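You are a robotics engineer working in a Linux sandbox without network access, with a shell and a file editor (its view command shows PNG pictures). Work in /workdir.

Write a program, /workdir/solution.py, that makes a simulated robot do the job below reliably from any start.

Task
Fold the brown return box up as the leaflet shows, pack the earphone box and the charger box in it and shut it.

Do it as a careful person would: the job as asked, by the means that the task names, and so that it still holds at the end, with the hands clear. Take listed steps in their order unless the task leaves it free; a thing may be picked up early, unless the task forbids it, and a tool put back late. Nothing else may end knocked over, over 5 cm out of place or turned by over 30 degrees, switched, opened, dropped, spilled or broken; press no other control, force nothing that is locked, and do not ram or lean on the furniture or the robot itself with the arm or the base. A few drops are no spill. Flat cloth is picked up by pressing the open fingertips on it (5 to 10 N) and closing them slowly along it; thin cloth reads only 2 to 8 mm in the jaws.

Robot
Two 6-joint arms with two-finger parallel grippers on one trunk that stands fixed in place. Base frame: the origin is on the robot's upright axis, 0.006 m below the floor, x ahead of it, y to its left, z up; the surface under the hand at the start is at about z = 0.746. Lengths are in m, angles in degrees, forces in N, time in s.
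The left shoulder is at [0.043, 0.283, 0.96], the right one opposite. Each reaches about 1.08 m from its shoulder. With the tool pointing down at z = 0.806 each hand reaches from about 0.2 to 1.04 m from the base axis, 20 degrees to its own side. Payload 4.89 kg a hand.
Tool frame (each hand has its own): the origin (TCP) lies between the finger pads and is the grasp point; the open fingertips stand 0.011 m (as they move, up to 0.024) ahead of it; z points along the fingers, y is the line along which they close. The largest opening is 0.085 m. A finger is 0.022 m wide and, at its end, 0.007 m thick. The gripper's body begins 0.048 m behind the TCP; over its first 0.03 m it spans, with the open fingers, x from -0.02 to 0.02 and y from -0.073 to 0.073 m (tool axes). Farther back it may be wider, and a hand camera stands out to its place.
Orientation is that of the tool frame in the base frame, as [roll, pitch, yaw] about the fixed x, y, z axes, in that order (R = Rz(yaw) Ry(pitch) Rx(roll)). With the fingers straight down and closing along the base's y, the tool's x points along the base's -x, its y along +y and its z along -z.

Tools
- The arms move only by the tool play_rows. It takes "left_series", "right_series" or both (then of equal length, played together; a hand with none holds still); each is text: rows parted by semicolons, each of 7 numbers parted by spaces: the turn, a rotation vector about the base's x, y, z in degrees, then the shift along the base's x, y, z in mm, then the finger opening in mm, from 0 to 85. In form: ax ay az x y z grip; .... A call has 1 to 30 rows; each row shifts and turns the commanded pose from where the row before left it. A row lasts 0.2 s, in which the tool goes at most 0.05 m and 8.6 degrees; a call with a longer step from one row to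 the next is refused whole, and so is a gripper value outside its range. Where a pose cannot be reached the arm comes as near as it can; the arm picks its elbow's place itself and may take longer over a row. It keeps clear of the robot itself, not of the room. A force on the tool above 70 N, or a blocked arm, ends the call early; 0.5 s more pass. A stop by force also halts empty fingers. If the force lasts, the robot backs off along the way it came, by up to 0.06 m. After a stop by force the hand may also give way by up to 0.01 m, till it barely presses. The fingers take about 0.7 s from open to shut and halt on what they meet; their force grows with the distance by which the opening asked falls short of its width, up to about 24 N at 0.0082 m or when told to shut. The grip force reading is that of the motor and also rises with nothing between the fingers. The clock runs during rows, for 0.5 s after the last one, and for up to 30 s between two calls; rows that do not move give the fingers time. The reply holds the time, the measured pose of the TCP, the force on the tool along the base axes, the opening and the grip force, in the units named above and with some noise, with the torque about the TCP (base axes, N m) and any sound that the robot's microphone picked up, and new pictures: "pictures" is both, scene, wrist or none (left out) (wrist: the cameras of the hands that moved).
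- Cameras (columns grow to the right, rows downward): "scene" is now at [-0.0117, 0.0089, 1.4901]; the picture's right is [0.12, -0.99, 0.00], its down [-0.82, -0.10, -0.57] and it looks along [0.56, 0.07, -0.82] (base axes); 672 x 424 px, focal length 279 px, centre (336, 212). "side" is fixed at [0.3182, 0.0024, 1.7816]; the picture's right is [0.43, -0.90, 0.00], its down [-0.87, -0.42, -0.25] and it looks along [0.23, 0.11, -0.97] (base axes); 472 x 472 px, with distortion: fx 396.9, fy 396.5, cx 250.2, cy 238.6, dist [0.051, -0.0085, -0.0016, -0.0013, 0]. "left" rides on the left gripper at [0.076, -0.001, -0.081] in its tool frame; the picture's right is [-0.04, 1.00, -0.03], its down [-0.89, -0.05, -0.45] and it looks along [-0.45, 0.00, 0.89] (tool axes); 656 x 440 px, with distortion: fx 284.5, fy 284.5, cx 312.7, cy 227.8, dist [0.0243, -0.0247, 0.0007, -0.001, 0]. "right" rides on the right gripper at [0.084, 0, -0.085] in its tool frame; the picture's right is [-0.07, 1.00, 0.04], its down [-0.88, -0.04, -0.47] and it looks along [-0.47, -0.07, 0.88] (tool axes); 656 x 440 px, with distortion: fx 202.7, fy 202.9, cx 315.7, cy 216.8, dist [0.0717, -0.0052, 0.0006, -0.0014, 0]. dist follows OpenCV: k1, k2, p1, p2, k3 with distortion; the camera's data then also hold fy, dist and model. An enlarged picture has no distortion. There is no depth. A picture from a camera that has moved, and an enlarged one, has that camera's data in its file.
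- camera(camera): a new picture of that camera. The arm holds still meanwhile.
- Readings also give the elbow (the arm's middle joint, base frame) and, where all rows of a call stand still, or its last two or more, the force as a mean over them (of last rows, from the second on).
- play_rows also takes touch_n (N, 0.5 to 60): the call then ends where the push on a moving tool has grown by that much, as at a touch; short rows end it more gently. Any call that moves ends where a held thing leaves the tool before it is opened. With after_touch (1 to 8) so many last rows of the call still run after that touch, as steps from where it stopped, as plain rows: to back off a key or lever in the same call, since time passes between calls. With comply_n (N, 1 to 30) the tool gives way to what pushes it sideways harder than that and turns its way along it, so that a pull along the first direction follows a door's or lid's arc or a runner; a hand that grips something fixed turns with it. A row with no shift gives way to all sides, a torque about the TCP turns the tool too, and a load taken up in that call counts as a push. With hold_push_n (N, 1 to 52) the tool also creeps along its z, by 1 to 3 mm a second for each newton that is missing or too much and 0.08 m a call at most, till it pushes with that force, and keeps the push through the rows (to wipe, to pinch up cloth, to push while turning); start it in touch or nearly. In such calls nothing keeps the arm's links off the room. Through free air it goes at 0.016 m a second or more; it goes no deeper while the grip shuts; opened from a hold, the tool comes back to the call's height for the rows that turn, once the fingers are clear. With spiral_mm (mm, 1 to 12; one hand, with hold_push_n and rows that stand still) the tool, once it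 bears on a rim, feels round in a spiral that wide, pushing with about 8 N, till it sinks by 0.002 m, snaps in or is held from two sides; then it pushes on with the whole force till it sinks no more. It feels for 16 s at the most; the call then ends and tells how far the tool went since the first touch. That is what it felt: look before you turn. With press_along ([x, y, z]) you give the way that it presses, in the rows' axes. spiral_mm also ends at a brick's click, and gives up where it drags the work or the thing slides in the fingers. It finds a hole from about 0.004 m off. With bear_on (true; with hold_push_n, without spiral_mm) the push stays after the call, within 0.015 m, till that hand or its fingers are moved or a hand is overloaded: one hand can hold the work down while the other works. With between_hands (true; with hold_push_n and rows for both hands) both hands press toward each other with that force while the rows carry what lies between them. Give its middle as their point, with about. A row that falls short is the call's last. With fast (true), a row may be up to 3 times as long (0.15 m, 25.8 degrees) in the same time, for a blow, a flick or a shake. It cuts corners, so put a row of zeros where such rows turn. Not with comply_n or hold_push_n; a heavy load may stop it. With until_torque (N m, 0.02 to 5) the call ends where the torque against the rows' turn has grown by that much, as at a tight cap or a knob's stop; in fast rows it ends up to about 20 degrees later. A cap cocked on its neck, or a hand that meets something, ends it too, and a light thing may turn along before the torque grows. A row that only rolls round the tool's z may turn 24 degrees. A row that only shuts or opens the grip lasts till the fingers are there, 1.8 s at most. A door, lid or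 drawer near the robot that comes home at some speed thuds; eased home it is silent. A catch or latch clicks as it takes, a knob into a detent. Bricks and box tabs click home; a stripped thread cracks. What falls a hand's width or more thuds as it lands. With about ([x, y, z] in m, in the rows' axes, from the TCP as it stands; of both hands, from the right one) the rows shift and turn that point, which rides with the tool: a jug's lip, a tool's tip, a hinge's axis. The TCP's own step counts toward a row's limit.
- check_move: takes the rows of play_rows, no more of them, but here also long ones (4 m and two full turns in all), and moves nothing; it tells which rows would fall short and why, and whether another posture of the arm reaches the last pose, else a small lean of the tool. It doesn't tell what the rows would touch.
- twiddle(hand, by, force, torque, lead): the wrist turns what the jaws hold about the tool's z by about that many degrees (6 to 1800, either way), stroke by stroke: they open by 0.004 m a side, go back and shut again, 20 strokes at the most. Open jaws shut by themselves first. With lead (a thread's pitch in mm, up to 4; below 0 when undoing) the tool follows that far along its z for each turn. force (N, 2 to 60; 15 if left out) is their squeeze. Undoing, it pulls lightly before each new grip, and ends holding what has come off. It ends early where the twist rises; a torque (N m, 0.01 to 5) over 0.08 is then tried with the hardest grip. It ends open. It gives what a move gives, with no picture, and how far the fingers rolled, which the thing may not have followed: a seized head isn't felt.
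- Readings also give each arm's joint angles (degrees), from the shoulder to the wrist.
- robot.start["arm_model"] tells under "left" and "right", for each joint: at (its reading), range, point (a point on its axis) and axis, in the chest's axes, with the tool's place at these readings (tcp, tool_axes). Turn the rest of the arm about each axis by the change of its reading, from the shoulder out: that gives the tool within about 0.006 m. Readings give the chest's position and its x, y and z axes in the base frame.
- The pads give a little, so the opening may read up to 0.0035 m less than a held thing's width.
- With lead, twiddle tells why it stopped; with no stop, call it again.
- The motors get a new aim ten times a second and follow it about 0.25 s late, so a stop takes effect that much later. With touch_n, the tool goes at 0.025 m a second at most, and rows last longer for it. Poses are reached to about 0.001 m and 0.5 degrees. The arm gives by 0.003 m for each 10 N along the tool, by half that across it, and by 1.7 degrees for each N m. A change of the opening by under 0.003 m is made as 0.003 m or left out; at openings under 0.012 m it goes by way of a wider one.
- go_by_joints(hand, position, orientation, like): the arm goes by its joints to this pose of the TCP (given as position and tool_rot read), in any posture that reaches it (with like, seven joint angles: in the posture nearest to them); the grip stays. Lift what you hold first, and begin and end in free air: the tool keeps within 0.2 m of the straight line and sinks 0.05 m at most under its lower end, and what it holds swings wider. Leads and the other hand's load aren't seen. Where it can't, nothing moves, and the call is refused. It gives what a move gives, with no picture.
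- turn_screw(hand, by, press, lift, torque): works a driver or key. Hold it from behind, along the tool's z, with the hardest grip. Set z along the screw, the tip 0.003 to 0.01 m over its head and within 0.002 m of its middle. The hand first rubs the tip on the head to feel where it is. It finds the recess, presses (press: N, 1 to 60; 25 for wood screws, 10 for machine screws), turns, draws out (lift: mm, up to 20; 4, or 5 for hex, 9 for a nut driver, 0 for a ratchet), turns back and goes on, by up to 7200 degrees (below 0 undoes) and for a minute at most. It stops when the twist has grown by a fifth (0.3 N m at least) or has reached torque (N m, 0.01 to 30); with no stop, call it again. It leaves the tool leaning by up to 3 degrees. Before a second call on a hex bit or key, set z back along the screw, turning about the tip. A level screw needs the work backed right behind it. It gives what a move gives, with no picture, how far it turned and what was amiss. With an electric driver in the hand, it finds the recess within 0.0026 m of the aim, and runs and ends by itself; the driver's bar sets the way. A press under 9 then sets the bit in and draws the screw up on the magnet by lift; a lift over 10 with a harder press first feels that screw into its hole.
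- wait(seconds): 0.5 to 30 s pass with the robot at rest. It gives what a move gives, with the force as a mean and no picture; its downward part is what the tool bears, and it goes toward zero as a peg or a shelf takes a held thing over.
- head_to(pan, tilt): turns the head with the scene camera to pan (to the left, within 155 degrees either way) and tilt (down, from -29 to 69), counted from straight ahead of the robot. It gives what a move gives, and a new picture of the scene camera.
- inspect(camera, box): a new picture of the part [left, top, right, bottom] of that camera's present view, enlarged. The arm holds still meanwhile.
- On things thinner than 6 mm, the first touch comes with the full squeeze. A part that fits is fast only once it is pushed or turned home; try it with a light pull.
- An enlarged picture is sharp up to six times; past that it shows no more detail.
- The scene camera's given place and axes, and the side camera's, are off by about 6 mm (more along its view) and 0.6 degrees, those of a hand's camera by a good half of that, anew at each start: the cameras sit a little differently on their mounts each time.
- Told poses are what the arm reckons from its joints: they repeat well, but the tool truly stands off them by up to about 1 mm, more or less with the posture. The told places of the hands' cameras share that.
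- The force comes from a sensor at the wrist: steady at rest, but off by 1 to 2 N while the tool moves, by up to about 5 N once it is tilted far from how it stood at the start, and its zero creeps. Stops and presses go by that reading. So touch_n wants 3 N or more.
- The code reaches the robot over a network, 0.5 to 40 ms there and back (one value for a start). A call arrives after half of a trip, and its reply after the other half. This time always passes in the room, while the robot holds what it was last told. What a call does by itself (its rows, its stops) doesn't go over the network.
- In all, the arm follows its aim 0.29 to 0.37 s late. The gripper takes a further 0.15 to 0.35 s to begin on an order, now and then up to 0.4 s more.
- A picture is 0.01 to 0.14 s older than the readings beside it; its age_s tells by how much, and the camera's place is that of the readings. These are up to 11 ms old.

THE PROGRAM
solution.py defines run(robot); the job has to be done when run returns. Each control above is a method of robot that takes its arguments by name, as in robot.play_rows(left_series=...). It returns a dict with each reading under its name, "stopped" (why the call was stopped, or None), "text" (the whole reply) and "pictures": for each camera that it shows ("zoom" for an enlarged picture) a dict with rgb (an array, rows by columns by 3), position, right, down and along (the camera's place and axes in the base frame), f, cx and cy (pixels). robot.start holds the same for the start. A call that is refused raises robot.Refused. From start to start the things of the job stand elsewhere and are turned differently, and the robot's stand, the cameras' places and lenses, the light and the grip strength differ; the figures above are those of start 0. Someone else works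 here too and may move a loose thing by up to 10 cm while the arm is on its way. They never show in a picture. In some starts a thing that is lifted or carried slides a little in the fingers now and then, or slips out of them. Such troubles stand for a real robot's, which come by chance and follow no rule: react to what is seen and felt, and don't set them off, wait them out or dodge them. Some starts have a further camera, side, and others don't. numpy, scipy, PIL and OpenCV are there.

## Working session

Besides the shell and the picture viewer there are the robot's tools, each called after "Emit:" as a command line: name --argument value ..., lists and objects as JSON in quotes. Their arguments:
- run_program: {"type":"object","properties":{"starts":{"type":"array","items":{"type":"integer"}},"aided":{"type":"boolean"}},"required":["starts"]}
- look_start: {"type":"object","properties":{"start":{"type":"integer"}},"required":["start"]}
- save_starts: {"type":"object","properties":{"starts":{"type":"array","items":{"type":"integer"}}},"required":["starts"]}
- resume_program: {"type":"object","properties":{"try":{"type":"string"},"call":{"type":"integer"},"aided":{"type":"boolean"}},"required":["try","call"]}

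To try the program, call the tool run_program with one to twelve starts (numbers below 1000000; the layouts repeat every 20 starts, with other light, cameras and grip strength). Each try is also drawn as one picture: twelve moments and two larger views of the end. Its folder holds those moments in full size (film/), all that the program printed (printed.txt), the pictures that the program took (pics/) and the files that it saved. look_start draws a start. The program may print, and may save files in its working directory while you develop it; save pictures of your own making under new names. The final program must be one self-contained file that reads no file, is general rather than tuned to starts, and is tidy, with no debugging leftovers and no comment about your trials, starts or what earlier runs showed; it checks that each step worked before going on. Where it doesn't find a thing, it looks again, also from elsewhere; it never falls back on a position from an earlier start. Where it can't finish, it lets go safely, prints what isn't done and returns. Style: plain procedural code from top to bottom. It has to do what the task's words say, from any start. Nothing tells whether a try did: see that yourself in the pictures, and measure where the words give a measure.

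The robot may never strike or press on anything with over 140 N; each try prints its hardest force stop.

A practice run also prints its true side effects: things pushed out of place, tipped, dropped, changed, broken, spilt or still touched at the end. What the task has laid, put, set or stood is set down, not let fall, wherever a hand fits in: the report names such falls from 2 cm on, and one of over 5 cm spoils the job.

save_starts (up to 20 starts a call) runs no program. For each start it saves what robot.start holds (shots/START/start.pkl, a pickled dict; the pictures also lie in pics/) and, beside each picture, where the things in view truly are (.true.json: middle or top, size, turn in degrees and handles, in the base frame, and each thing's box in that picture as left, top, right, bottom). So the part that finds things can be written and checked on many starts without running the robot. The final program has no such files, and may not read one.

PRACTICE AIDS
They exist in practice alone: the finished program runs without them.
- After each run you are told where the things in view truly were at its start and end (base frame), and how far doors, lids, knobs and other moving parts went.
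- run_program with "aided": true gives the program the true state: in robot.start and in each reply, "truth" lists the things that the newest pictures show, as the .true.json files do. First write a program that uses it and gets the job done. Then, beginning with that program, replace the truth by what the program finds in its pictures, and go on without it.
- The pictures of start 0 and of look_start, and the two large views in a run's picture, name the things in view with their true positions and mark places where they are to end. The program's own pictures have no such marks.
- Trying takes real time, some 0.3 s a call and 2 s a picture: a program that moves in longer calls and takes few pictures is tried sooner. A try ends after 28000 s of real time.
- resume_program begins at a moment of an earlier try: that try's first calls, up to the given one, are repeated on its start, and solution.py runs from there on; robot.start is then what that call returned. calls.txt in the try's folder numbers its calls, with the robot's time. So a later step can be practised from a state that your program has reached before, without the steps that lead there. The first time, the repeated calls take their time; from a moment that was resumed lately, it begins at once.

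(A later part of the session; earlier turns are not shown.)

```bash
cd /workdir && cat dev/head.py dev/motion.py dev/see.py
```

```text
"""Folds the return box up, packs the earphone box and the charger box in it and shuts it.

Lengths are in mm and angles in degrees. Most places are given in the box's frame: its origin lies on
the table under the middle of the base panel, u points to the lid, v to the left and z up.
W, D and H are the box's width, depth and height from crease to crease.
"""
import re

import cv2
import numpy as np
from scipy.ndimage import distance_transform_edt, gaussian_filter1d, map_coordinates
from scipy.optimize import least_squares
from scipy.spatial.transform import Rotation

HANDS = ("left", "right")
SIDE = {"left": 1, "right": -1}
OTHER = {"left": "right", "right": "left"}
OUTWARD = {"left": -90, "right": 90}  # the yaw that turns a hand's camera away from the other hand
UP = np.array([0.0, 0.0, 1.0])
DOWN = [0, 0, -1]
FINGERS_DOWN = np.diag([-1.0, 1.0, -1.0])
FINGERTIP = np.array([(a * x, b * y, z) for x, y, z in ((11, 6, 0), (7, 13, -7)) for a in (-1, 1) for b in (-1, 1)])
MOUNT_SPREAD = np.array([6, 6, 10, 0.6, 0.6, 0.6])
CARD = 2.6

now = {}    # the newest readings
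aim = {}    # each hand's commanded pose: place of the TCP, rotation, opening
white = {}  # each camera's colour of the bare table
mount = {}  # each camera's error of place and axes
box = {}    # the return box: place, yaw, size and the angle of each crease
items = {}  # the two small boxes: place, yaw and size


class Trouble(Exception):
    """A step has not worked."""


# ---------------------------------------------------------------- moving the hands

def turn(axis, degrees):
    return Rotation.from_rotvec(np.multiply(axis, degrees, dtype=float), degrees=True).as_matrix()


def cos(degrees):
    return np.cos(np.radians(degrees))


def sin(degrees):
    return np.sin(np.radians(degrees))


def to_base(points, state=box):
    return np.asarray(points, float) @ turn(UP, -state["yaw"]) + (state["x"], state["y"], state["z"])


def to_box(points, state=box):
    return (points - to_base((0, 0, 0), state)) @ turn(UP, state["yaw"])


def note(reply):
    heard = " ".join(re.findall(r"heard:.*", reply.get("text", "")))
    now.update(reply, clicks=now.get("clicks", 0) + heard.count("click"))
    now.update(reply.get("pictures") or {})
    return reply


def measured(hand):
    rotation = Rotation.from_euler("xyz", now[hand + "_tool_rot"], degrees=True).as_matrix()
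    return np.array(now[hand + "_position"]) * 1000, rotation


def sync(hand):
    aim[hand] = measured(hand) + (aim[hand][2],)


def tip_ahead(grip):
    """How far the fingertips stand ahead of the TCP at an opening."""
    return 24 - 57.5 * (0.995 - np.sqrt(1 - ((grip / 2 - 5.7) / 57.5) ** 2))


def tip(hand):
    place, rotation = measured(hand)
    return to_box(place + rotation[:, 2] * tip_ahead(aim[hand][2]))


def force(hand):
    return np.array(now[hand + "_force"]) @ turn(UP, box["yaw"])


def pose(point, yaw=0, lean=(0, 0), grip=0):
    """The hand with its fingertips at a point, its wrist leaning by so many degrees toward u and v."""
    rotation = turn(UP, box["yaw"]) @ turn((-lean[1], lean[0], 0), 1) @ turn(UP, yaw) @ FINGERS_DOWN
    return to_base(point) - rotation[:, 2] * tip_ahead(grip), rotation, grip


def touching(point, normal, yaw, lean, gap=0):
    """The shut hand with its nearest corner a gap away from a plane."""
    corners = FINGERTIP @ pose(point, yaw, lean)[1].T @ turn(UP, box["yaw"])
    return pose(np.add(point, np.multiply(normal, gap - min(corners @ normal))), yaw, lean)


def shifted(start, shift):
    return start[0] + turn(UP, box["yaw"]) @ shift, start[1], start[2]


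def at_height(start, height):
    return shifted(start, UP * (height - to_box(start[0] + start[1][:, 2] * tip_ahead(start[2]))[2]))


def between(a, b, share):
    swing = Rotation.from_matrix(b[1] @ a[1].T).as_rotvec(degrees=True)
    return a[0] + (b[0] - a[0]) * share, turn(swing, share) @ a[1], a[2] + (b[2] - a[2]) * share


def over(hand, goal, height=90):
    """A path up, across and down to a goal."""
    sync(hand)
    return [at_height(aim[hand], max(height, tip(hand)[2])), at_height(goal, height), goal]


def play(robot, paths, step=35, swing=7, loaded=False, carrying=False, **options):
    """Lead hands through lists of poses and return why they stopped early, if they did.

    A loaded hand goes on from its commanded pose, so that it keeps its press; a free one from where it is."""
    if not loaded:
        for hand in paths:
            sync(hand)
    last = {hand: aim[hand] for hand in paths}
    rows = []
    for i in range(max(len(path) for path in paths.values())):
        goal = {hand: path[min(i, len(path) - 1)] for hand, path in paths.items()}
        count = 1 + int(max(max(np.linalg.norm(goal[h][0] - last[h][0]) / step,
                                np.degrees(Rotation.from_matrix(goal[h][1] @ last[h][1].T).magnitude()) / swing)
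                            for h in paths))
        rows += [{h: between(last[h], goal[h], (k + 1) / count) for h in paths} for k in range(count)]
        last = goal
    while rows:
        series = {}
        for hand in paths:
            lines = []
            for row in rows[:30]:
                place, rotation, grip = row[hand]
                swung = Rotation.from_matrix(rotation @ aim[hand][1].T).as_rotvec(degrees=True)
                lines.append(" ".join("%.3f" % x for x in (*swung, *(place - aim[hand][0]), np.clip(grip, 0, 85))))
                aim[hand] = row[hand]
            series[hand + "_series"] = "; ".join(lines)
        reply = note(robot.play_rows(**series, **options))
        short = re.search(r"out of reach.*?row (\d+)", reply["text"])
        let_go = re.search(r"row (\d+).*left the tool", reply["stopped"] or "")
        if short or reply["stopped"]:
            for hand in paths:
                sync(hand)
            if reply["stopped"] and (carrying or not let_go):
                return reply["stopped"]
            rest = rows[int((short or let_go).group(1)):]
            if short and not rest:
                return "out of reach"
            paths = {hand: [row[hand] for row in rest or rows[-1:]] for hand in paths}
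            return play(robot, paths, carrying=carrying, **options)
        rows = rows[30:]
    return None


def dwell(robot, hand, seconds):
    play(robot, {hand: [aim[hand]] * int(seconds * 5)}, loaded=True)


def touch_down(robot, hand, goal, start=26):
    """Lower a hand from above a goal until it touches something; returns whether it did."""
    play(robot, {hand: over(hand, shifted(goal, UP * start), 110)})
    return bool(play(robot, {hand: [goal]}, step=2, touch_n=3.5))


def park(robot, hand, yaw=0, height=140):
    """Take a hand aside, to its own side of the box."""
    play(robot, {hand: over(hand, pose((0, SIDE[hand] * 250, height), yaw), height)})


def stand_back(robot, hands=HANDS):
    """Take hands high up and out of the scene camera's view of the work."""
    for hand in hands:
        rest = np.array([400, 400 * SIDE[hand], box["z"] + 280]), FINGERS_DOWN, aim[hand][2]
        if np.linalg.norm(measured(hand)[0] - rest[0]) > 20:
            play(robot, {hand: over(hand, rest, 220)}, step=45)


# ---------------------------------------------------------------- fitting shapes to pictures

def span(name, state=box):
    """How far a free panel reaches from its crease."""
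    return state["H"] + state[name + " over H"]


def carton(state):
    """The corners of every panel of the return box, for a pose, size and set of crease angles."""
    W, D, H, L = state["W"], state["D"], state["H"], state["D"] - 10
    ear, inner, wing, flap = (span(name, state) for name in ("ear", "inner wall", "wing", "flap"))
    frames = {None: (to_base(UP * CARD / 2, state), turn(UP, state["yaw"]))}
    solids = []

    def panel(name, parent, crease, heading, outline):
        origin, axes = frames[parent]
        origin, axes = origin + axes[:, :2] @ crease, axes @ turn(UP, heading) @ turn((0, -1, 0), state.get(name, 0))
        frames[name] = origin, axes
        solids.append(origin + np.array([(*corner, z) for z in (-CARD / 2, CARD / 2) for corner in outline]) @ axes.T)

    def strip(length, half, taper=0):
        return [(0, half), (length, half - taper), (length, taper - half), (0, -half)]

    panel("base", None, (D / 2, 0), 180, strip(D, W / 2))
    panel("front wall", "base", (D, 0), 0, strip(H, W / 2 + 1.3))
    panel("wall top", "front wall", (H, 0), 0, strip(6.5, W / 2 - 2.6))
    panel("inner wall", "wall top", (6.5, 0), 0, strip(inner, W / 2 - 2.6, 3))
    panel("back wall", None, (D / 2, 0), 0, strip(H, W / 2 + 1.3))
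    panel("lid", "back wall", (H, 0), 0, strip(L, W / 2 - 4.4))
    panel("flap", "lid", (L, 0), 0, strip(flap, W / 2 - 9.8, 11.8))
    for hand, s in SIDE.items():
        panel(hand + " tab", "inner wall", (inner, -s * 0.27 * W), 0, strip(2.6, 17, 1.5))
        panel(hand + " side", "base", (D / 2, -s * W / 2), -s * 90, strip(H, D / 2 - 3.3))
        for end, e in (("front", s), ("back", -s)):
            outline = [(0, 3), (ear, 3), (ear, H - 12.7), (ear - 21, H - 2.2), (0, H - 2.2)]
            panel(f"{hand} {end} ear", hand + " side", (0, e * (D / 2 - 3.3)), e * 90, np.multiply(outline, (1, -e)))
        outline = [(0, 6), (0.14 * wing, 7), (0.4 * wing, 0.1 * L), (0.7 * wing, 0.22 * L), (wing, 0.405 * L),
                   (wing, L - 25.4), (0, L - 7.3)]
        panel(hand + " wing", "lid", (0, s * (W / 2 - 4.4)), s * 90, np.multiply(outline, (1, -s)))
    return solids


def label(state, left=-0.5, low=-0.5, right=0.5, high=0.5):
    """A rectangle on the top face of a small box, given in shares of its width and length."""
    corners = np.array([(left, low, 1), (right, low, 1), (right, high, 1), (left, high, 1)])
    return [to_base(corners * (state["width"], state["length"], state["height"]), state)]


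def block(state):
    top = label(state)[0]
    return [np.vstack([top, top - UP * state["height"]])]


def brownness(colour):
    return colour @ (10, -7, -3) / (colour.sum(-1) + 0.3)


def greenness(colour):
    return colour @ (-1, 0.5, 0.5)


def brightness(colour):
    return colour.mean(-1)


def project(view, points, error=None):
    """Pixels of base-frame points; error is how far the camera truly sits off its told place and axes."""
    error = mount[view["camera"]] if error is None else error
    axes = np.array([view["right"], view["down"], view["along"]])
    local = ((points - 1000 * np.array(view["position"])) @ axes.T - error[:3]) @ turn(error[3:], 1)
    x, y = np.moveaxis(local[..., :2] / np.maximum(local[..., 2:], 10), -1, 0)
    k1, k2, p1, p2, k3 = view.get("dist", np.zeros(5))
    r = np.minimum(x * x + y * y, 3)
    gain = 1 + k1 * r + k2 * r ** 2 + k3 * r ** 3 + 2 * (p1 * y + p2 * x)
    x, y = gain * x + p2 * r, gain * y + p1 * r
    return np.stack([view["f"] * x + view["cx"], view.get("fy", view["f"]) * y + view["cy"]], -1)


def colours(view, pixels, blur=0.8):
    """White-balanced colours at the given pixels."""
    picture = cv2.GaussianBlur(np.float32(view["rgb"] / white[view["camera"]]), (0, 0), blur)
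    return cv2.remap(picture, np.float32(pixels), None, cv2.INTER_LINEAR)


def paint(canvas, polygons, value=1):
    for corners in polygons:
        cv2.fillConvexPoly(canvas, cv2.convexHull(np.int32(corners * 16)), value, shift=4)
    return canvas


def search(view, state, drawing, tone, radius, yaws, cell):
    """The pose within a radius at which a drawing of the thing matches the picture best, and the score."""
    eye = 1000 * np.array(view["position"])
    level = state["z"] + state.get("height", CARD)
    shadow = lambda p: (eye + (p - eye) * (level - eye[2]) / (p[:, 2:] - eye[2]))[:, :2] - (state["x"], state["y"])
    half = int((np.linalg.norm(shadow(np.vstack(drawing(state)[0][0])), axis=1).max() + 8) / cell)
    steps = cell * np.arange(-half - radius // cell, half + radius // cell + 1)
    ground = np.stack(np.meshgrid(state["x"] + steps, state["y"] + steps, level), -1)[:, :, 0]
    seen = np.float32(np.clip(tone(colours(view, project(view, ground))), 0, 1.8))
    window = (2 * half + 1,) * 2
    contrast = np.sqrt(cv2.blur(seen ** 2, window) - cv2.blur(seen, window) ** 2 + 0.001)[half:-half, half:-half]
    best = 0, state
    for yaw in state["yaw"] + np.array(yaws):
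        template = np.zeros(window, np.float32)
        for solids, value in drawing(dict(state, yaw=yaw)):
            paint(template, [shadow(solid) / cell + half for solid in solids], value)
        template = cv2.blur(template, (3, 3))
        match = cv2.matchTemplate(seen, template / template.std() / template.size, cv2.TM_CCOEFF) / contrast
        _, score, _, (i, j) = cv2.minMaxLoc(match)
        if score > best[0]:
            best = score, dict(state, x=state["x"] + steps[i + half], y=state["y"] + steps[j + half], yaw=yaw)
    return best


def edges(view, solids, tone, reach):
    """Points on the model's outline, each with the nearby pixel at which the tone drops most steeply outward."""
    corners = np.vstack(solids)
    pixels = project(view, corners)
    unit, blend, normals, first = np.eye(len(corners)), [], [], 0
    for solid in solids:
        ring = first + cv2.convexHull(np.float32(pixels[first:first + len(solid)]), returnPoints=False)[:, 0]
        for i, j in zip(ring, np.roll(ring, -1)):
            length = np.linalg.norm(pixels[j] - pixels[i])
            for share in np.arange(2.5, min(length, 900) - 1.5, 4) / max(length, 1):
                blend.append(unit[i] * (1 - share) + unit[j] * share)
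                normals.append((pixels[j] - pixels[i])[::-1] * (1, -1) / length)
        first += len(solid)
    blend, normals = np.array(blend), np.array(normals)
    spots = project(view, blend @ corners)
    along = lambda offsets: np.float32(spots[:, None] + normals[:, None] * np.reshape(offsets, (1, -1, 1)))
    covered = paint(np.zeros(view["rgb"].shape[:2], np.uint8), [project(view, solid) for solid in solids])
    outer = ~cv2.remap(covered, along((2, 5)), None, cv2.INTER_NEAREST, borderValue=1).any(1)
    offsets = np.arange(-reach - 1.5, reach + 1.6, 0.25)
    profile = tone(colours(view, along(offsets)))
    offsets, drop = offsets[6:-6], profile[:, :-12] - profile[:, 12:]
    found = offsets[np.argmax(drop * (1 - 0.3 * (offsets / reach) ** 2), 1)]
    keep = outer & (drop.max(1) > (0.25 if tone is brownness else 0.05)) & (abs(found) < reach)
    return blend[keep], normals[keep], (spots + normals * found[:, None])[keep], np.sum(keep & (abs(found) < 2)) / max(outer.sum(), 1)


def refine(views, state, model, tone, spreads, reaches=(10, 5, 4), calibrate=False):
    """Fit the named values of a state, and if asked the cameras' mounts, to the outline seen in the pictures.

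    Returns the share of the outline that lies on a seen edge in the worst picture, and the fitted state."""
    cameras = sorted({view["camera"] for view in views}) if calibrate else []
    scale = np.concatenate([list(spreads.values())] + [MOUNT_SPREAD * (1 if c == "scene" else 0.6) for c in cameras])

    def unpack(x):
        values = x * scale
        return {**state, **{key: state[key] + v for key, v in zip(spreads, values)}}, dict(zip(cameras, values[len(spreads):].reshape(-1, 6)))

    def misfit(x):
        fitted, errors = unpack(x)
        corners = np.vstack(model(fitted))
        off = np.concatenate([np.sum((project(view, blend @ corners, errors.get(view["camera"])) - seen) * normals, 1)
                              for view, (blend, normals, seen, _) in zip(views, matches)]) * 4 / reach
        return np.append(np.sign(off) * np.sqrt(np.log1p(off ** 2)), x)

    x = np.zeros(len(scale))
    mount.update(unpack(x)[1])
    for reach in reaches:
        matches = [edges(view, model(unpack(x)[0]), tone, reach) for view in views]
        x = least_squares(misfit, x, max_nfev=15).x
        mount.update(unpack(x)[1])
    return min(match[3] for match in matches), unpack(x)[0]
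```

```bash
cd /workdir && cat dev/find.py dev/begin.py dev/dbg.py
```

```text
# ---------------------------------------------------------------- finding things

def look(robot, camera):
    return dict(note(robot.camera(camera=camera))["pictures"][camera], camera=camera)


def close_up(robot, points, margin):
    """An enlarged scene picture that shows the points with a margin round them."""
    around = np.vstack([points + (a * margin, b * margin, 0) for a in (-1, 1) for b in (-1, 1)])
    size = np.array(now["scene"]["rgb"].shape[1::-1])
    pixels = project(dict(now["scene"], camera="scene"), around)
    first = np.clip(pixels.min(0), 0, size - 40)
    last = np.clip(pixels.max(0), first + 40, size)
    reply = note(robot.inspect(camera="scene", box=[int(x) for x in (*first, *last)]))
    return dict(reply["pictures"]["zoom"], camera="scene")


def from_above(robot, hand, place, yaw):
    """A picture by a hand's camera, with the open hand high over a place."""
    stand_back(robot, [OTHER[hand]])
    goal = lambda angle: (np.append(place[:2], box["z"] + 275), turn(UP, angle) @ FINGERS_DOWN, 85)
    halfway = (yaw + Rotation.from_matrix(measured(hand)[1] @ FINGERS_DOWN).as_rotvec(degrees=True)[2]) / 2
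    play(robot, {hand: over(hand, goal(halfway), 220) + [goal(yaw)] * 3}, step=45, swing=8.5)
    return look(robot, hand)


def viewpoints(robot, state, corners):
    """Pictures in which to seek a thing, ever farther afield, each with the middle and radius of the search."""
    yield close_up(robot, corners, 35), state, 25
    yield close_up(robot, corners, 120), state, 120
    stand_back(robot)
    middle = dict(state, x=560, y=0)
    yield close_up(robot, to_base([(0, 0, 0)], middle), 450), middle, 520
    for hand in HANDS:
        near = dict(state, x=np.clip(state["x"], 380, 700), y=np.clip(state["y"] * SIDE[hand], -100, 500) * SIDE[hand])
        for spot in (near, dict(middle, y=300 * SIDE[hand])):
            yield from_above(robot, hand, to_base((0, 0, 0), spot), OUTWARD[hand]), spot, 300


def locate(robot):
    """Find where the return box stands, in its present shape. Returns the picture."""
    bent = {name: 4 for name in box if name.endswith(("base", "side", "ear", "wall", "lid", "wing", "flap")) and box[name]}
    for view, state, radius in viewpoints(robot, dict(box), np.vstack(carton(box))):
        yaws = range(-9, 10, 3) if radius < 100 else range(-48, 49, 3)
        score, state = search(view, state, lambda s: [(carton(s), 1)], brownness, radius, yaws, 3)
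        print('  locate', radius, round(score, 2), end=' ')  #DBG
        if score > 0.55:
            support, state = refine([view], state, carton, brownness, dict(bent, x=10, y=10, yaw=3))
            print('support %.2f moved' % support, to_box(to_base((0, 0, 0), state))[:2], '%.1f' % (state['yaw'] - box['yaw']), end=' ')  #DBG
            if support > 0.5:
                box.update(state)
                now["hands then"] = {hand: measured(hand)[0] for hand in HANDS}
                check_box(view)  #DBG
                return view
    raise Trouble("the return box is not to be seen")


def read_shape(view, shapes):
    """Note the one of the sets of crease angles that explains the card in a picture best."""
    colour = colours(view, np.dstack(np.meshgrid(*map(np.arange, view["rgb"].shape[1::-1]))))
    card = np.where(brownness(colour) > 0.5, 1.0, -1.0 * (brightness(colour) > 0.3))

    def score(shape):
        covered = paint(np.zeros(card.shape), [project(view, solid) for solid in carton({**box, **shape})])
        return np.sum(card * covered) - 3 * sum(abs(shape[name] - box.get(name, 0)) for name in shape)

    box.update(max(shapes, key=score))
    print('  shape', {k: box[k] for k in shapes[0]}, np.int32(np.array([score(s) for s in shapes]) - score({k: box[k] for k in shapes[0]}))[:12])  #DBG


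def read_crease(view, name, angles=range(0, 101, 10)):
    read_shape(view, [{name: angle} for angle in (box.get(name, 0), *angles)])
    return box[name]


def earphone_drawing(state):
    buds = [label(state, x - w, low, x + w, high)[0] for x in (-0.18, 0.18)
            for w, low, high in ((0.08, 0.01, 0.15), (0.03, -0.22, 0))]
    return [(block(state), -0.25), (label(state), 0.25), (label(state, -0.4, 0.31, 0.4, 0.38), -0.15), (buds, -0.55)]


def charger_drawing(state):
    return [(block(state), 0.5), (label(state), 1), (label(state, -0.2, -0.22, 0.2, 0.1), 0)]


def find_item(robot, name):
    """Find a small box by the print on its top, and measure it in a close picture."""
    drawing, tone = (earphone_drawing, brightness) if name == "earphone box" else (charger_drawing, greenness)
    for view, state, radius in viewpoints(robot, items[name], block(items[name])[0]):
        score, state = search(view, state, drawing, tone, radius, range(-180, 180, 10), 2)
        if radius > 100 and view["camera"] == "scene":
            view = close_up(robot, block(state)[0], 35)
        score, state = search(view, state, drawing, tone, 10, range(-180, 180, 4), 1.5)
        print('  find', name, radius, round(score, 2), end=' ')  #DBG
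        if score > 0.55:
            support, state = refine([view], state, label, tone, dict(x=5, y=5, yaw=5, width=5, length=6), (10, 6, 4))
            print('support %.2f' % support, end=' ')  #DBG
            if support > 0.6:
                items[name] = state
                check_item(name)  #DBG
                return state
    raise Trouble(f"the {name} is not to be seen")


def crease_line(views, axis, near):
    """Where, along u or v, the dark line of a crease of the flat blank lies."""
    offsets = near + np.arange(-14, 14, 0.1)
    across, along = np.meshgrid(offsets, np.arange(-20, 21))
    points = to_base(np.dstack([*((along, across) if axis else (across, along)), np.full(along.shape, CARD)]))
    light = np.mean([brightness(colours(view, project(view, points))) for view in views], (0, 1))
    return offsets[80:-80][np.argmin((gaussian_filter1d(light, 25) - gaussian_filter1d(light, 60))[80:-80])]


def survey(robot):
    """Find and measure the flat blank, and use it to learn how the cameras truly sit."""
    spreads = {"x": 30, "y": 30, "yaw": 10, "W": 20, "D": 20, "H": 8, "ear over H": 5}
    reaches = (30, 20, 10, 5, 4)

    def measure():
        stand_back(robot)
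        for pan in (0, 30, -30):
            note(robot.head_to(pan=pan, tilt=56))
            score, state = search(dict(now["scene"], camera="scene"), box, lambda s: [(carton(s), 1)],
                                  brownness, 400, range(-180, 180, 5), 4)
            view = close_up(robot, np.vstack(carton(state)), 40)
            support, state = refine([view], state, carton, brownness, spreads, reaches)
            if score > 0.7 and support > 0.7:
                box.update(state, yaw=(state["yaw"] + 180) % 360 - 180)
                return view
        raise Trouble("the flat return box is not to be seen")

    measure()
    if not touch_down(robot, "left", pose((40, 0, -20)), 60):
        raise Trouble("the table is not to be felt")
    box["z"] += tip("left")[2] - CARD
    measure()
    before = np.vstack(carton(box))
    views = [from_above(robot, hand, to_base((u, 0, 0)), box["yaw"] + side * OUTWARD[hand])
             for hand in HANDS for u, side in ((60, -1), (150, 1), (-30, 1))]
    views.append(measure())
    if np.abs(np.vstack(carton(box)) - before).max() > 3:
        raise Trouble("the blank has moved while it was measured")
    support, state = refine(views, box, carton, brownness, spreads, reaches, calibrate=True)
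    if support < 0.6:
        raise Trouble("the pictures of the blank disagree")
    box.update(state)
    W, D, H = box["W"], box["D"], box["H"]
    front, back, lid = (crease_line(views, 0, u) for u in (-D / 2, D / 2, D / 2 + H))
    right, left = (crease_line(views, 1, v) for v in (-W / 2, W / 2))
    x, y, z = to_base(((front + back) / 2, (right + left) / 2, 0))
    box.update(x=x, y=y, W=left - right, D=back - front, H=(H + lid - back) / 2)
    box.update(refine(views, box, carton, brownness, {name: 3 for name in box if name.endswith("over H")})[1])
    for item in items.values():
        item["z"] = z
    print('survey %.2f' % support, r1(box), *mount.values()); check_box(views[-1])  #DBG


# ---------------------------------------------------------------- making room

def room_map(view, cell=4):
    """A function that tells how far base-frame points lie from the table's edge or anything on the table."""
    disc = lambda size: cv2.getStructuringElement(cv2.MORPH_ELLIPSE, (size // cell | 1,) * 2)
    corner = np.array([100, -600])
    pixels = project(view, np.dstack([*np.mgrid[100:1100:cell, -600:600:cell], np.full((1000 // cell, 1200 // cell), box["z"])]))
    colour = colours(view, pixels, 1.2)
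    light = brightness(colour)
    bare = (light > 0.5) & (cv2.erode(light, disc(12)) > 0.91 * cv2.dilate(light, disc(12))) & (brownness(colour) < 0.5)
    mat = (colour[..., 1] > 1.1 * np.maximum(colour[..., 0], colour[..., 2])) & (light > 0.25)
    own = paint(np.zeros(view["rgb"].shape[:2], np.uint8), [project(view, solid) for solid in carton(box)])
    own = cv2.remap(own, np.float32(pixels), None, cv2.INTER_NEAREST)
    free = bare | (cv2.dilate(np.uint8(mat), disc(28)) > 0) | (cv2.dilate(own, disc(28)) > 0) & (light > 0.4)
    room = cell * (distance_transform_edt(free) - distance_transform_edt(~free))
    DEBUG['free'] = free, colour  #DBG
    return lambda points: map_coordinates(room, np.moveaxis(points[..., :2] - corner, -1, 0) / cell, order=1)


def gap_to_items(points):
    return np.min([(abs(to_box(points, item)[..., :2]) - (item["width"] / 2, item["length"] / 2)).max(-1)
                   for item in items.values()], axis=0)


def best_place(view):
    """The pose nearby at which the box faces the robot, within easy reach and with room for the fingers."""
    W, D, H = box["W"], box["D"], box["H"]
    room = room_map(view)
    rim = np.vstack([to_box(np.vstack([solid, (solid + np.roll(solid, 1, 0)) / 2])) for solid in carton(box)])
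    rim = np.unique(np.round(rim / 12) * (12, 12, 0), axis=0)
    fingers = [(u, s * (W / 2 + H + beyond), 0) for s in (-1, 1) for u, beyond in ((0, 20), (1.1 * D + H - 6, 10))]
    fingers += [(rim[:, 0].max() + 20, -40, 0), (rim[:, 0].min() - 20, 20, 0)]
    points = np.vstack([rim, fingers])
    wanted = np.append(np.full(len(rim), 18), np.full(len(fingers), 32))
    on_table = points[:, 0] > -D / 2 - H

    def cost(state):
        places = to_base(points, state)
        gaps = np.minimum(np.where(on_table, room(places), np.inf), gap_to_items(places))
        front = to_base((-D / 2, 0, 0), state)
        awkward = max(0, 385 - front[0]) / 5, max(0, front[0] - 430) / 20, front[1] / 30, state["yaw"] / 3
        return np.sum(np.maximum(wanted - gaps, 0) ** 2) + np.sum(np.square(awkward))

    places = [dict(box, x=x, y=y, yaw=yaw) for x in range(400, 561, 10) for y in range(-150, 151, 10) for yaw in range(-16, 17, 4)]
    best = min(places, key=lambda s: cost(s) + ((s["x"] - box["x"]) ** 2 + (s["y"] - box["y"]) ** 2) / 1500)
    print('room: cost %.0f at' % cost(box), *[round(box[k]) for k in ('x', 'y', 'yaw')], '-> %.0f at' % cost(best), *[best[k] for k in ('x', 'y', 'yaw')])  #DBG
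    return best if cost(best) < cost(box) - 15 else None


def make_room(robot):
    """Take the box by a standing side and slide it to where it can be folded freely."""
    stand_back(robot)
    locate(robot)
    for _ in range(2):
        for name in items:
            find_item(robot, name)
        hand = max(HANDS, key=lambda h: box.get(h + " side", 0))
        goal = box.get(hand + " side", 0) > 70 and best_place(close_up(robot, np.array([(580, 0, box["z"])]), 370))
        if not goal:
            return
        jaws = lambda grip: pose((10, SIDE[hand] * (box["W"] / 2 + 0.5), 18), grip=grip)
        play(robot, {hand: over(hand, jaws(40), 100) + [jaws(0)] * 6})
        box.update(goal)
        play(robot, {hand: [jaws(0)]}, step=8, swing=2, loaded=True, carrying=True)
        show('slid', [hand])  #DBG
        play(robot, {hand: [aim[hand][:2] + (36,)] * 5})
        stand_back(robot)
        locate(robot)


# ---------------------------------------------------------------- the job

def begin(robot):
    for state in (now, aim, box, items):
        state.clear()
    note(robot.start)
    for hand in HANDS:
        aim[hand] = measured(hand) + (min(85, now[hand + "_grip_width"] * 1000),)
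    for camera in ("scene",) + HANDS:
        pixels = now[camera]["rgb"].reshape(-1, 3)
        white[camera] = np.median(pixels[pixels.min(1) >= np.percentile(pixels.min(1), 70)], axis=0)
        mount[camera] = np.zeros(6)
    ahead = dict(x=560, y=0, z=746, yaw=0)
    box.update(ahead, W=175, D=147, H=54)
    box.update({"ear over H": 7, "inner wall over H": -2.6, "wing over H": -9, "flap over H": -9.4})
    items["earphone box"] = dict(ahead, width=55, length=63, height=18)
    items["charger box"] = dict(ahead, width=46, length=78, height=18)


def let_go(robot):
    """Loosen the jaws and take both hands away."""
    for hand in HANDS:
        if now[hand + "_grip_width"] > 0.001 and now[hand + "_grip_force"] > 3:
            sync(hand)
            play(robot, {hand: [aim[hand][:2] + (now[hand + "_grip_width"] * 1000 + 12,)] * 4})
    stand_back(robot)


STEPS = [("find the return box", survey),
         ("fold the sides up", fold_sides),
         ("fold the ears in", fold_ears),
         ("fold the front wall up and lock the inner wall", fold_front),
         ("fold the back wall", fold_back),
         ("fold the lid's wings and flap", fold_lid),
         ("pack the earphone box", lambda robot: pack(robot, "earphone box")),
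         ("pack the charger box", lambda robot: pack(robot, "charger box")),
         ("shut the lid", shut_lid)]


def attempt(robot, step, tries=4):
    """Try a step until it has worked; returns the last trouble if it never does."""
    for _ in range(tries):
        try:
            step(robot)
            return None
        except (Trouble, robot.Refused) as error:
            trouble = str(error)
            print('TROUBLE', trouble); truth(robot)  #DBG
            let_go(robot)
    return trouble


def run(robot):
    begin(robot)
    for i, (_, step) in enumerate(STEPS):
        if i < DEBUG.get('first', 0) or i > DEBUG.get('last', 99): continue  #DBG
        trouble = attempt(robot, step)
        truth(robot, 'END', True); save('step%d' % i)  #DBG
        if trouble:
            print(f"Stopped, because {trouble}. Not done: " + "; ".join(name for name, _ in STEPS[i:]) + ".")
            return


# ---- debugging only
import builtins, pickle
np.set_printoptions(suppress=True, precision=1, linewidth=200)
DEBUG = {}; TR = {}
def print(*a, end='\n'):
    with open('log.txt', 'a') as f: builtins.print(*a, file=f, end=end)
def r1(d): return ' '.join('%s=%.1f' % (k, v) for k, v in d.items() if np.isscalar(v))
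def show(tag, hs=HANDS):
    print(tag, 't=%.0f' % now['t'], *[f"| {h[0]} {tip(h)} err {to_box(measured(h)[0]) - to_box(aim[h][0])} F {force(h)} w {now[h+'_grip_width']*1000:.1f}" for h in hs])
def describe(T):
    off = '%s %.0f %d ' % (to_box(np.array(T['']['centre']) * 1000 - (0, 0, 1.3)), (T['']['yaw'] + 90 - box['yaw'] + 180) % 360 - 180, T['']['tilt']) if '' in T else ''
    return off + ' '.join(sorted('%s=%.0f' % (''.join(w[0] for w in k.split()), t['now']) for k, t in T.items() if 'now' in t and abs(t['now'] - DEBUG.get('a' + k, 0)) > 1.5 and not DEBUG.update({'a' + k: t['now']})))
def truth(robot, tag='', full=False):
    if not DEBUG.get('aided'): return
    if full:
        for k in [k for k in DEBUG if k.startswith('a') and k != 'aided']: del DEBUG[k]
    note(robot.camera(camera='side' if 'side' in now else 'scene')); print('  T', tag, describe(DEBUG['T']))
def check_box(view):
    T = DEBUG.get('T', {})
    print('=> T', describe(T), '| est', ' '.join('%s=%.0f' % (''.join(w[0] for w in k.split()), v) for k, v in box.items() if k.endswith(('side', 'wing', 'wall', 'lid', 'flap')) and v))
def check_item(name):
    t, s = DEBUG.get('T', {}).get(name), items[name]
    print('=> err', np.round([s['x'] - t['centre'][0] * 1000, s['y'] - t['centre'][1] * 1000, (s['yaw'] - t['yaw'] + 90) % 180 - 90, s['width'] - t['size'][0] * 1000, s['length'] - t['size'][1] * 1000], 1) if t else r1(s))
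_note = note
def note(r):
    if 'truth' in r:
        DEBUG['aided'] = True
        if r.get('pictures'): DEBUG['T'] = {t['name'].replace('brown return box', '').strip(): t for t in r['truth']}; TR.update(DEBUG['T'])
    if r.get('stopped') and 'as was asked' not in r['stopped']: print('   STOPPED t=%.0f' % r['t'], r['stopped'][:200])
    for l in r.get('text', '').split('\n'):
        if 'out of reach' in l or 'heard' in l: print('   TEXT t=%.0f' % r['t'], l[:200])
    return _note(r)
def save(tag):
    pickle.dump(dict(box=box, items=items, white=white, mount=mount, grips={h: aim[h][2] for h in HANDS}, TR=TR), open(tag + '.pkl', 'wb')); print('SAVED', tag, 't=%.1f' % now['t'])
def restore(robot, S):
    note(robot.start if 'left_position' in robot.start else robot.wait(seconds=0.5)); look(robot, 'scene'); look(robot, 'side')
    box.update(S['box']); items.update(S['items'])
    for k in S['white']: white[k] = np.array(S['white'][k]); mount[k] = np.array(S['mount'][k])
    for h in HANDS: aim[h] = measured(h) + (S['grips'][h],)
```

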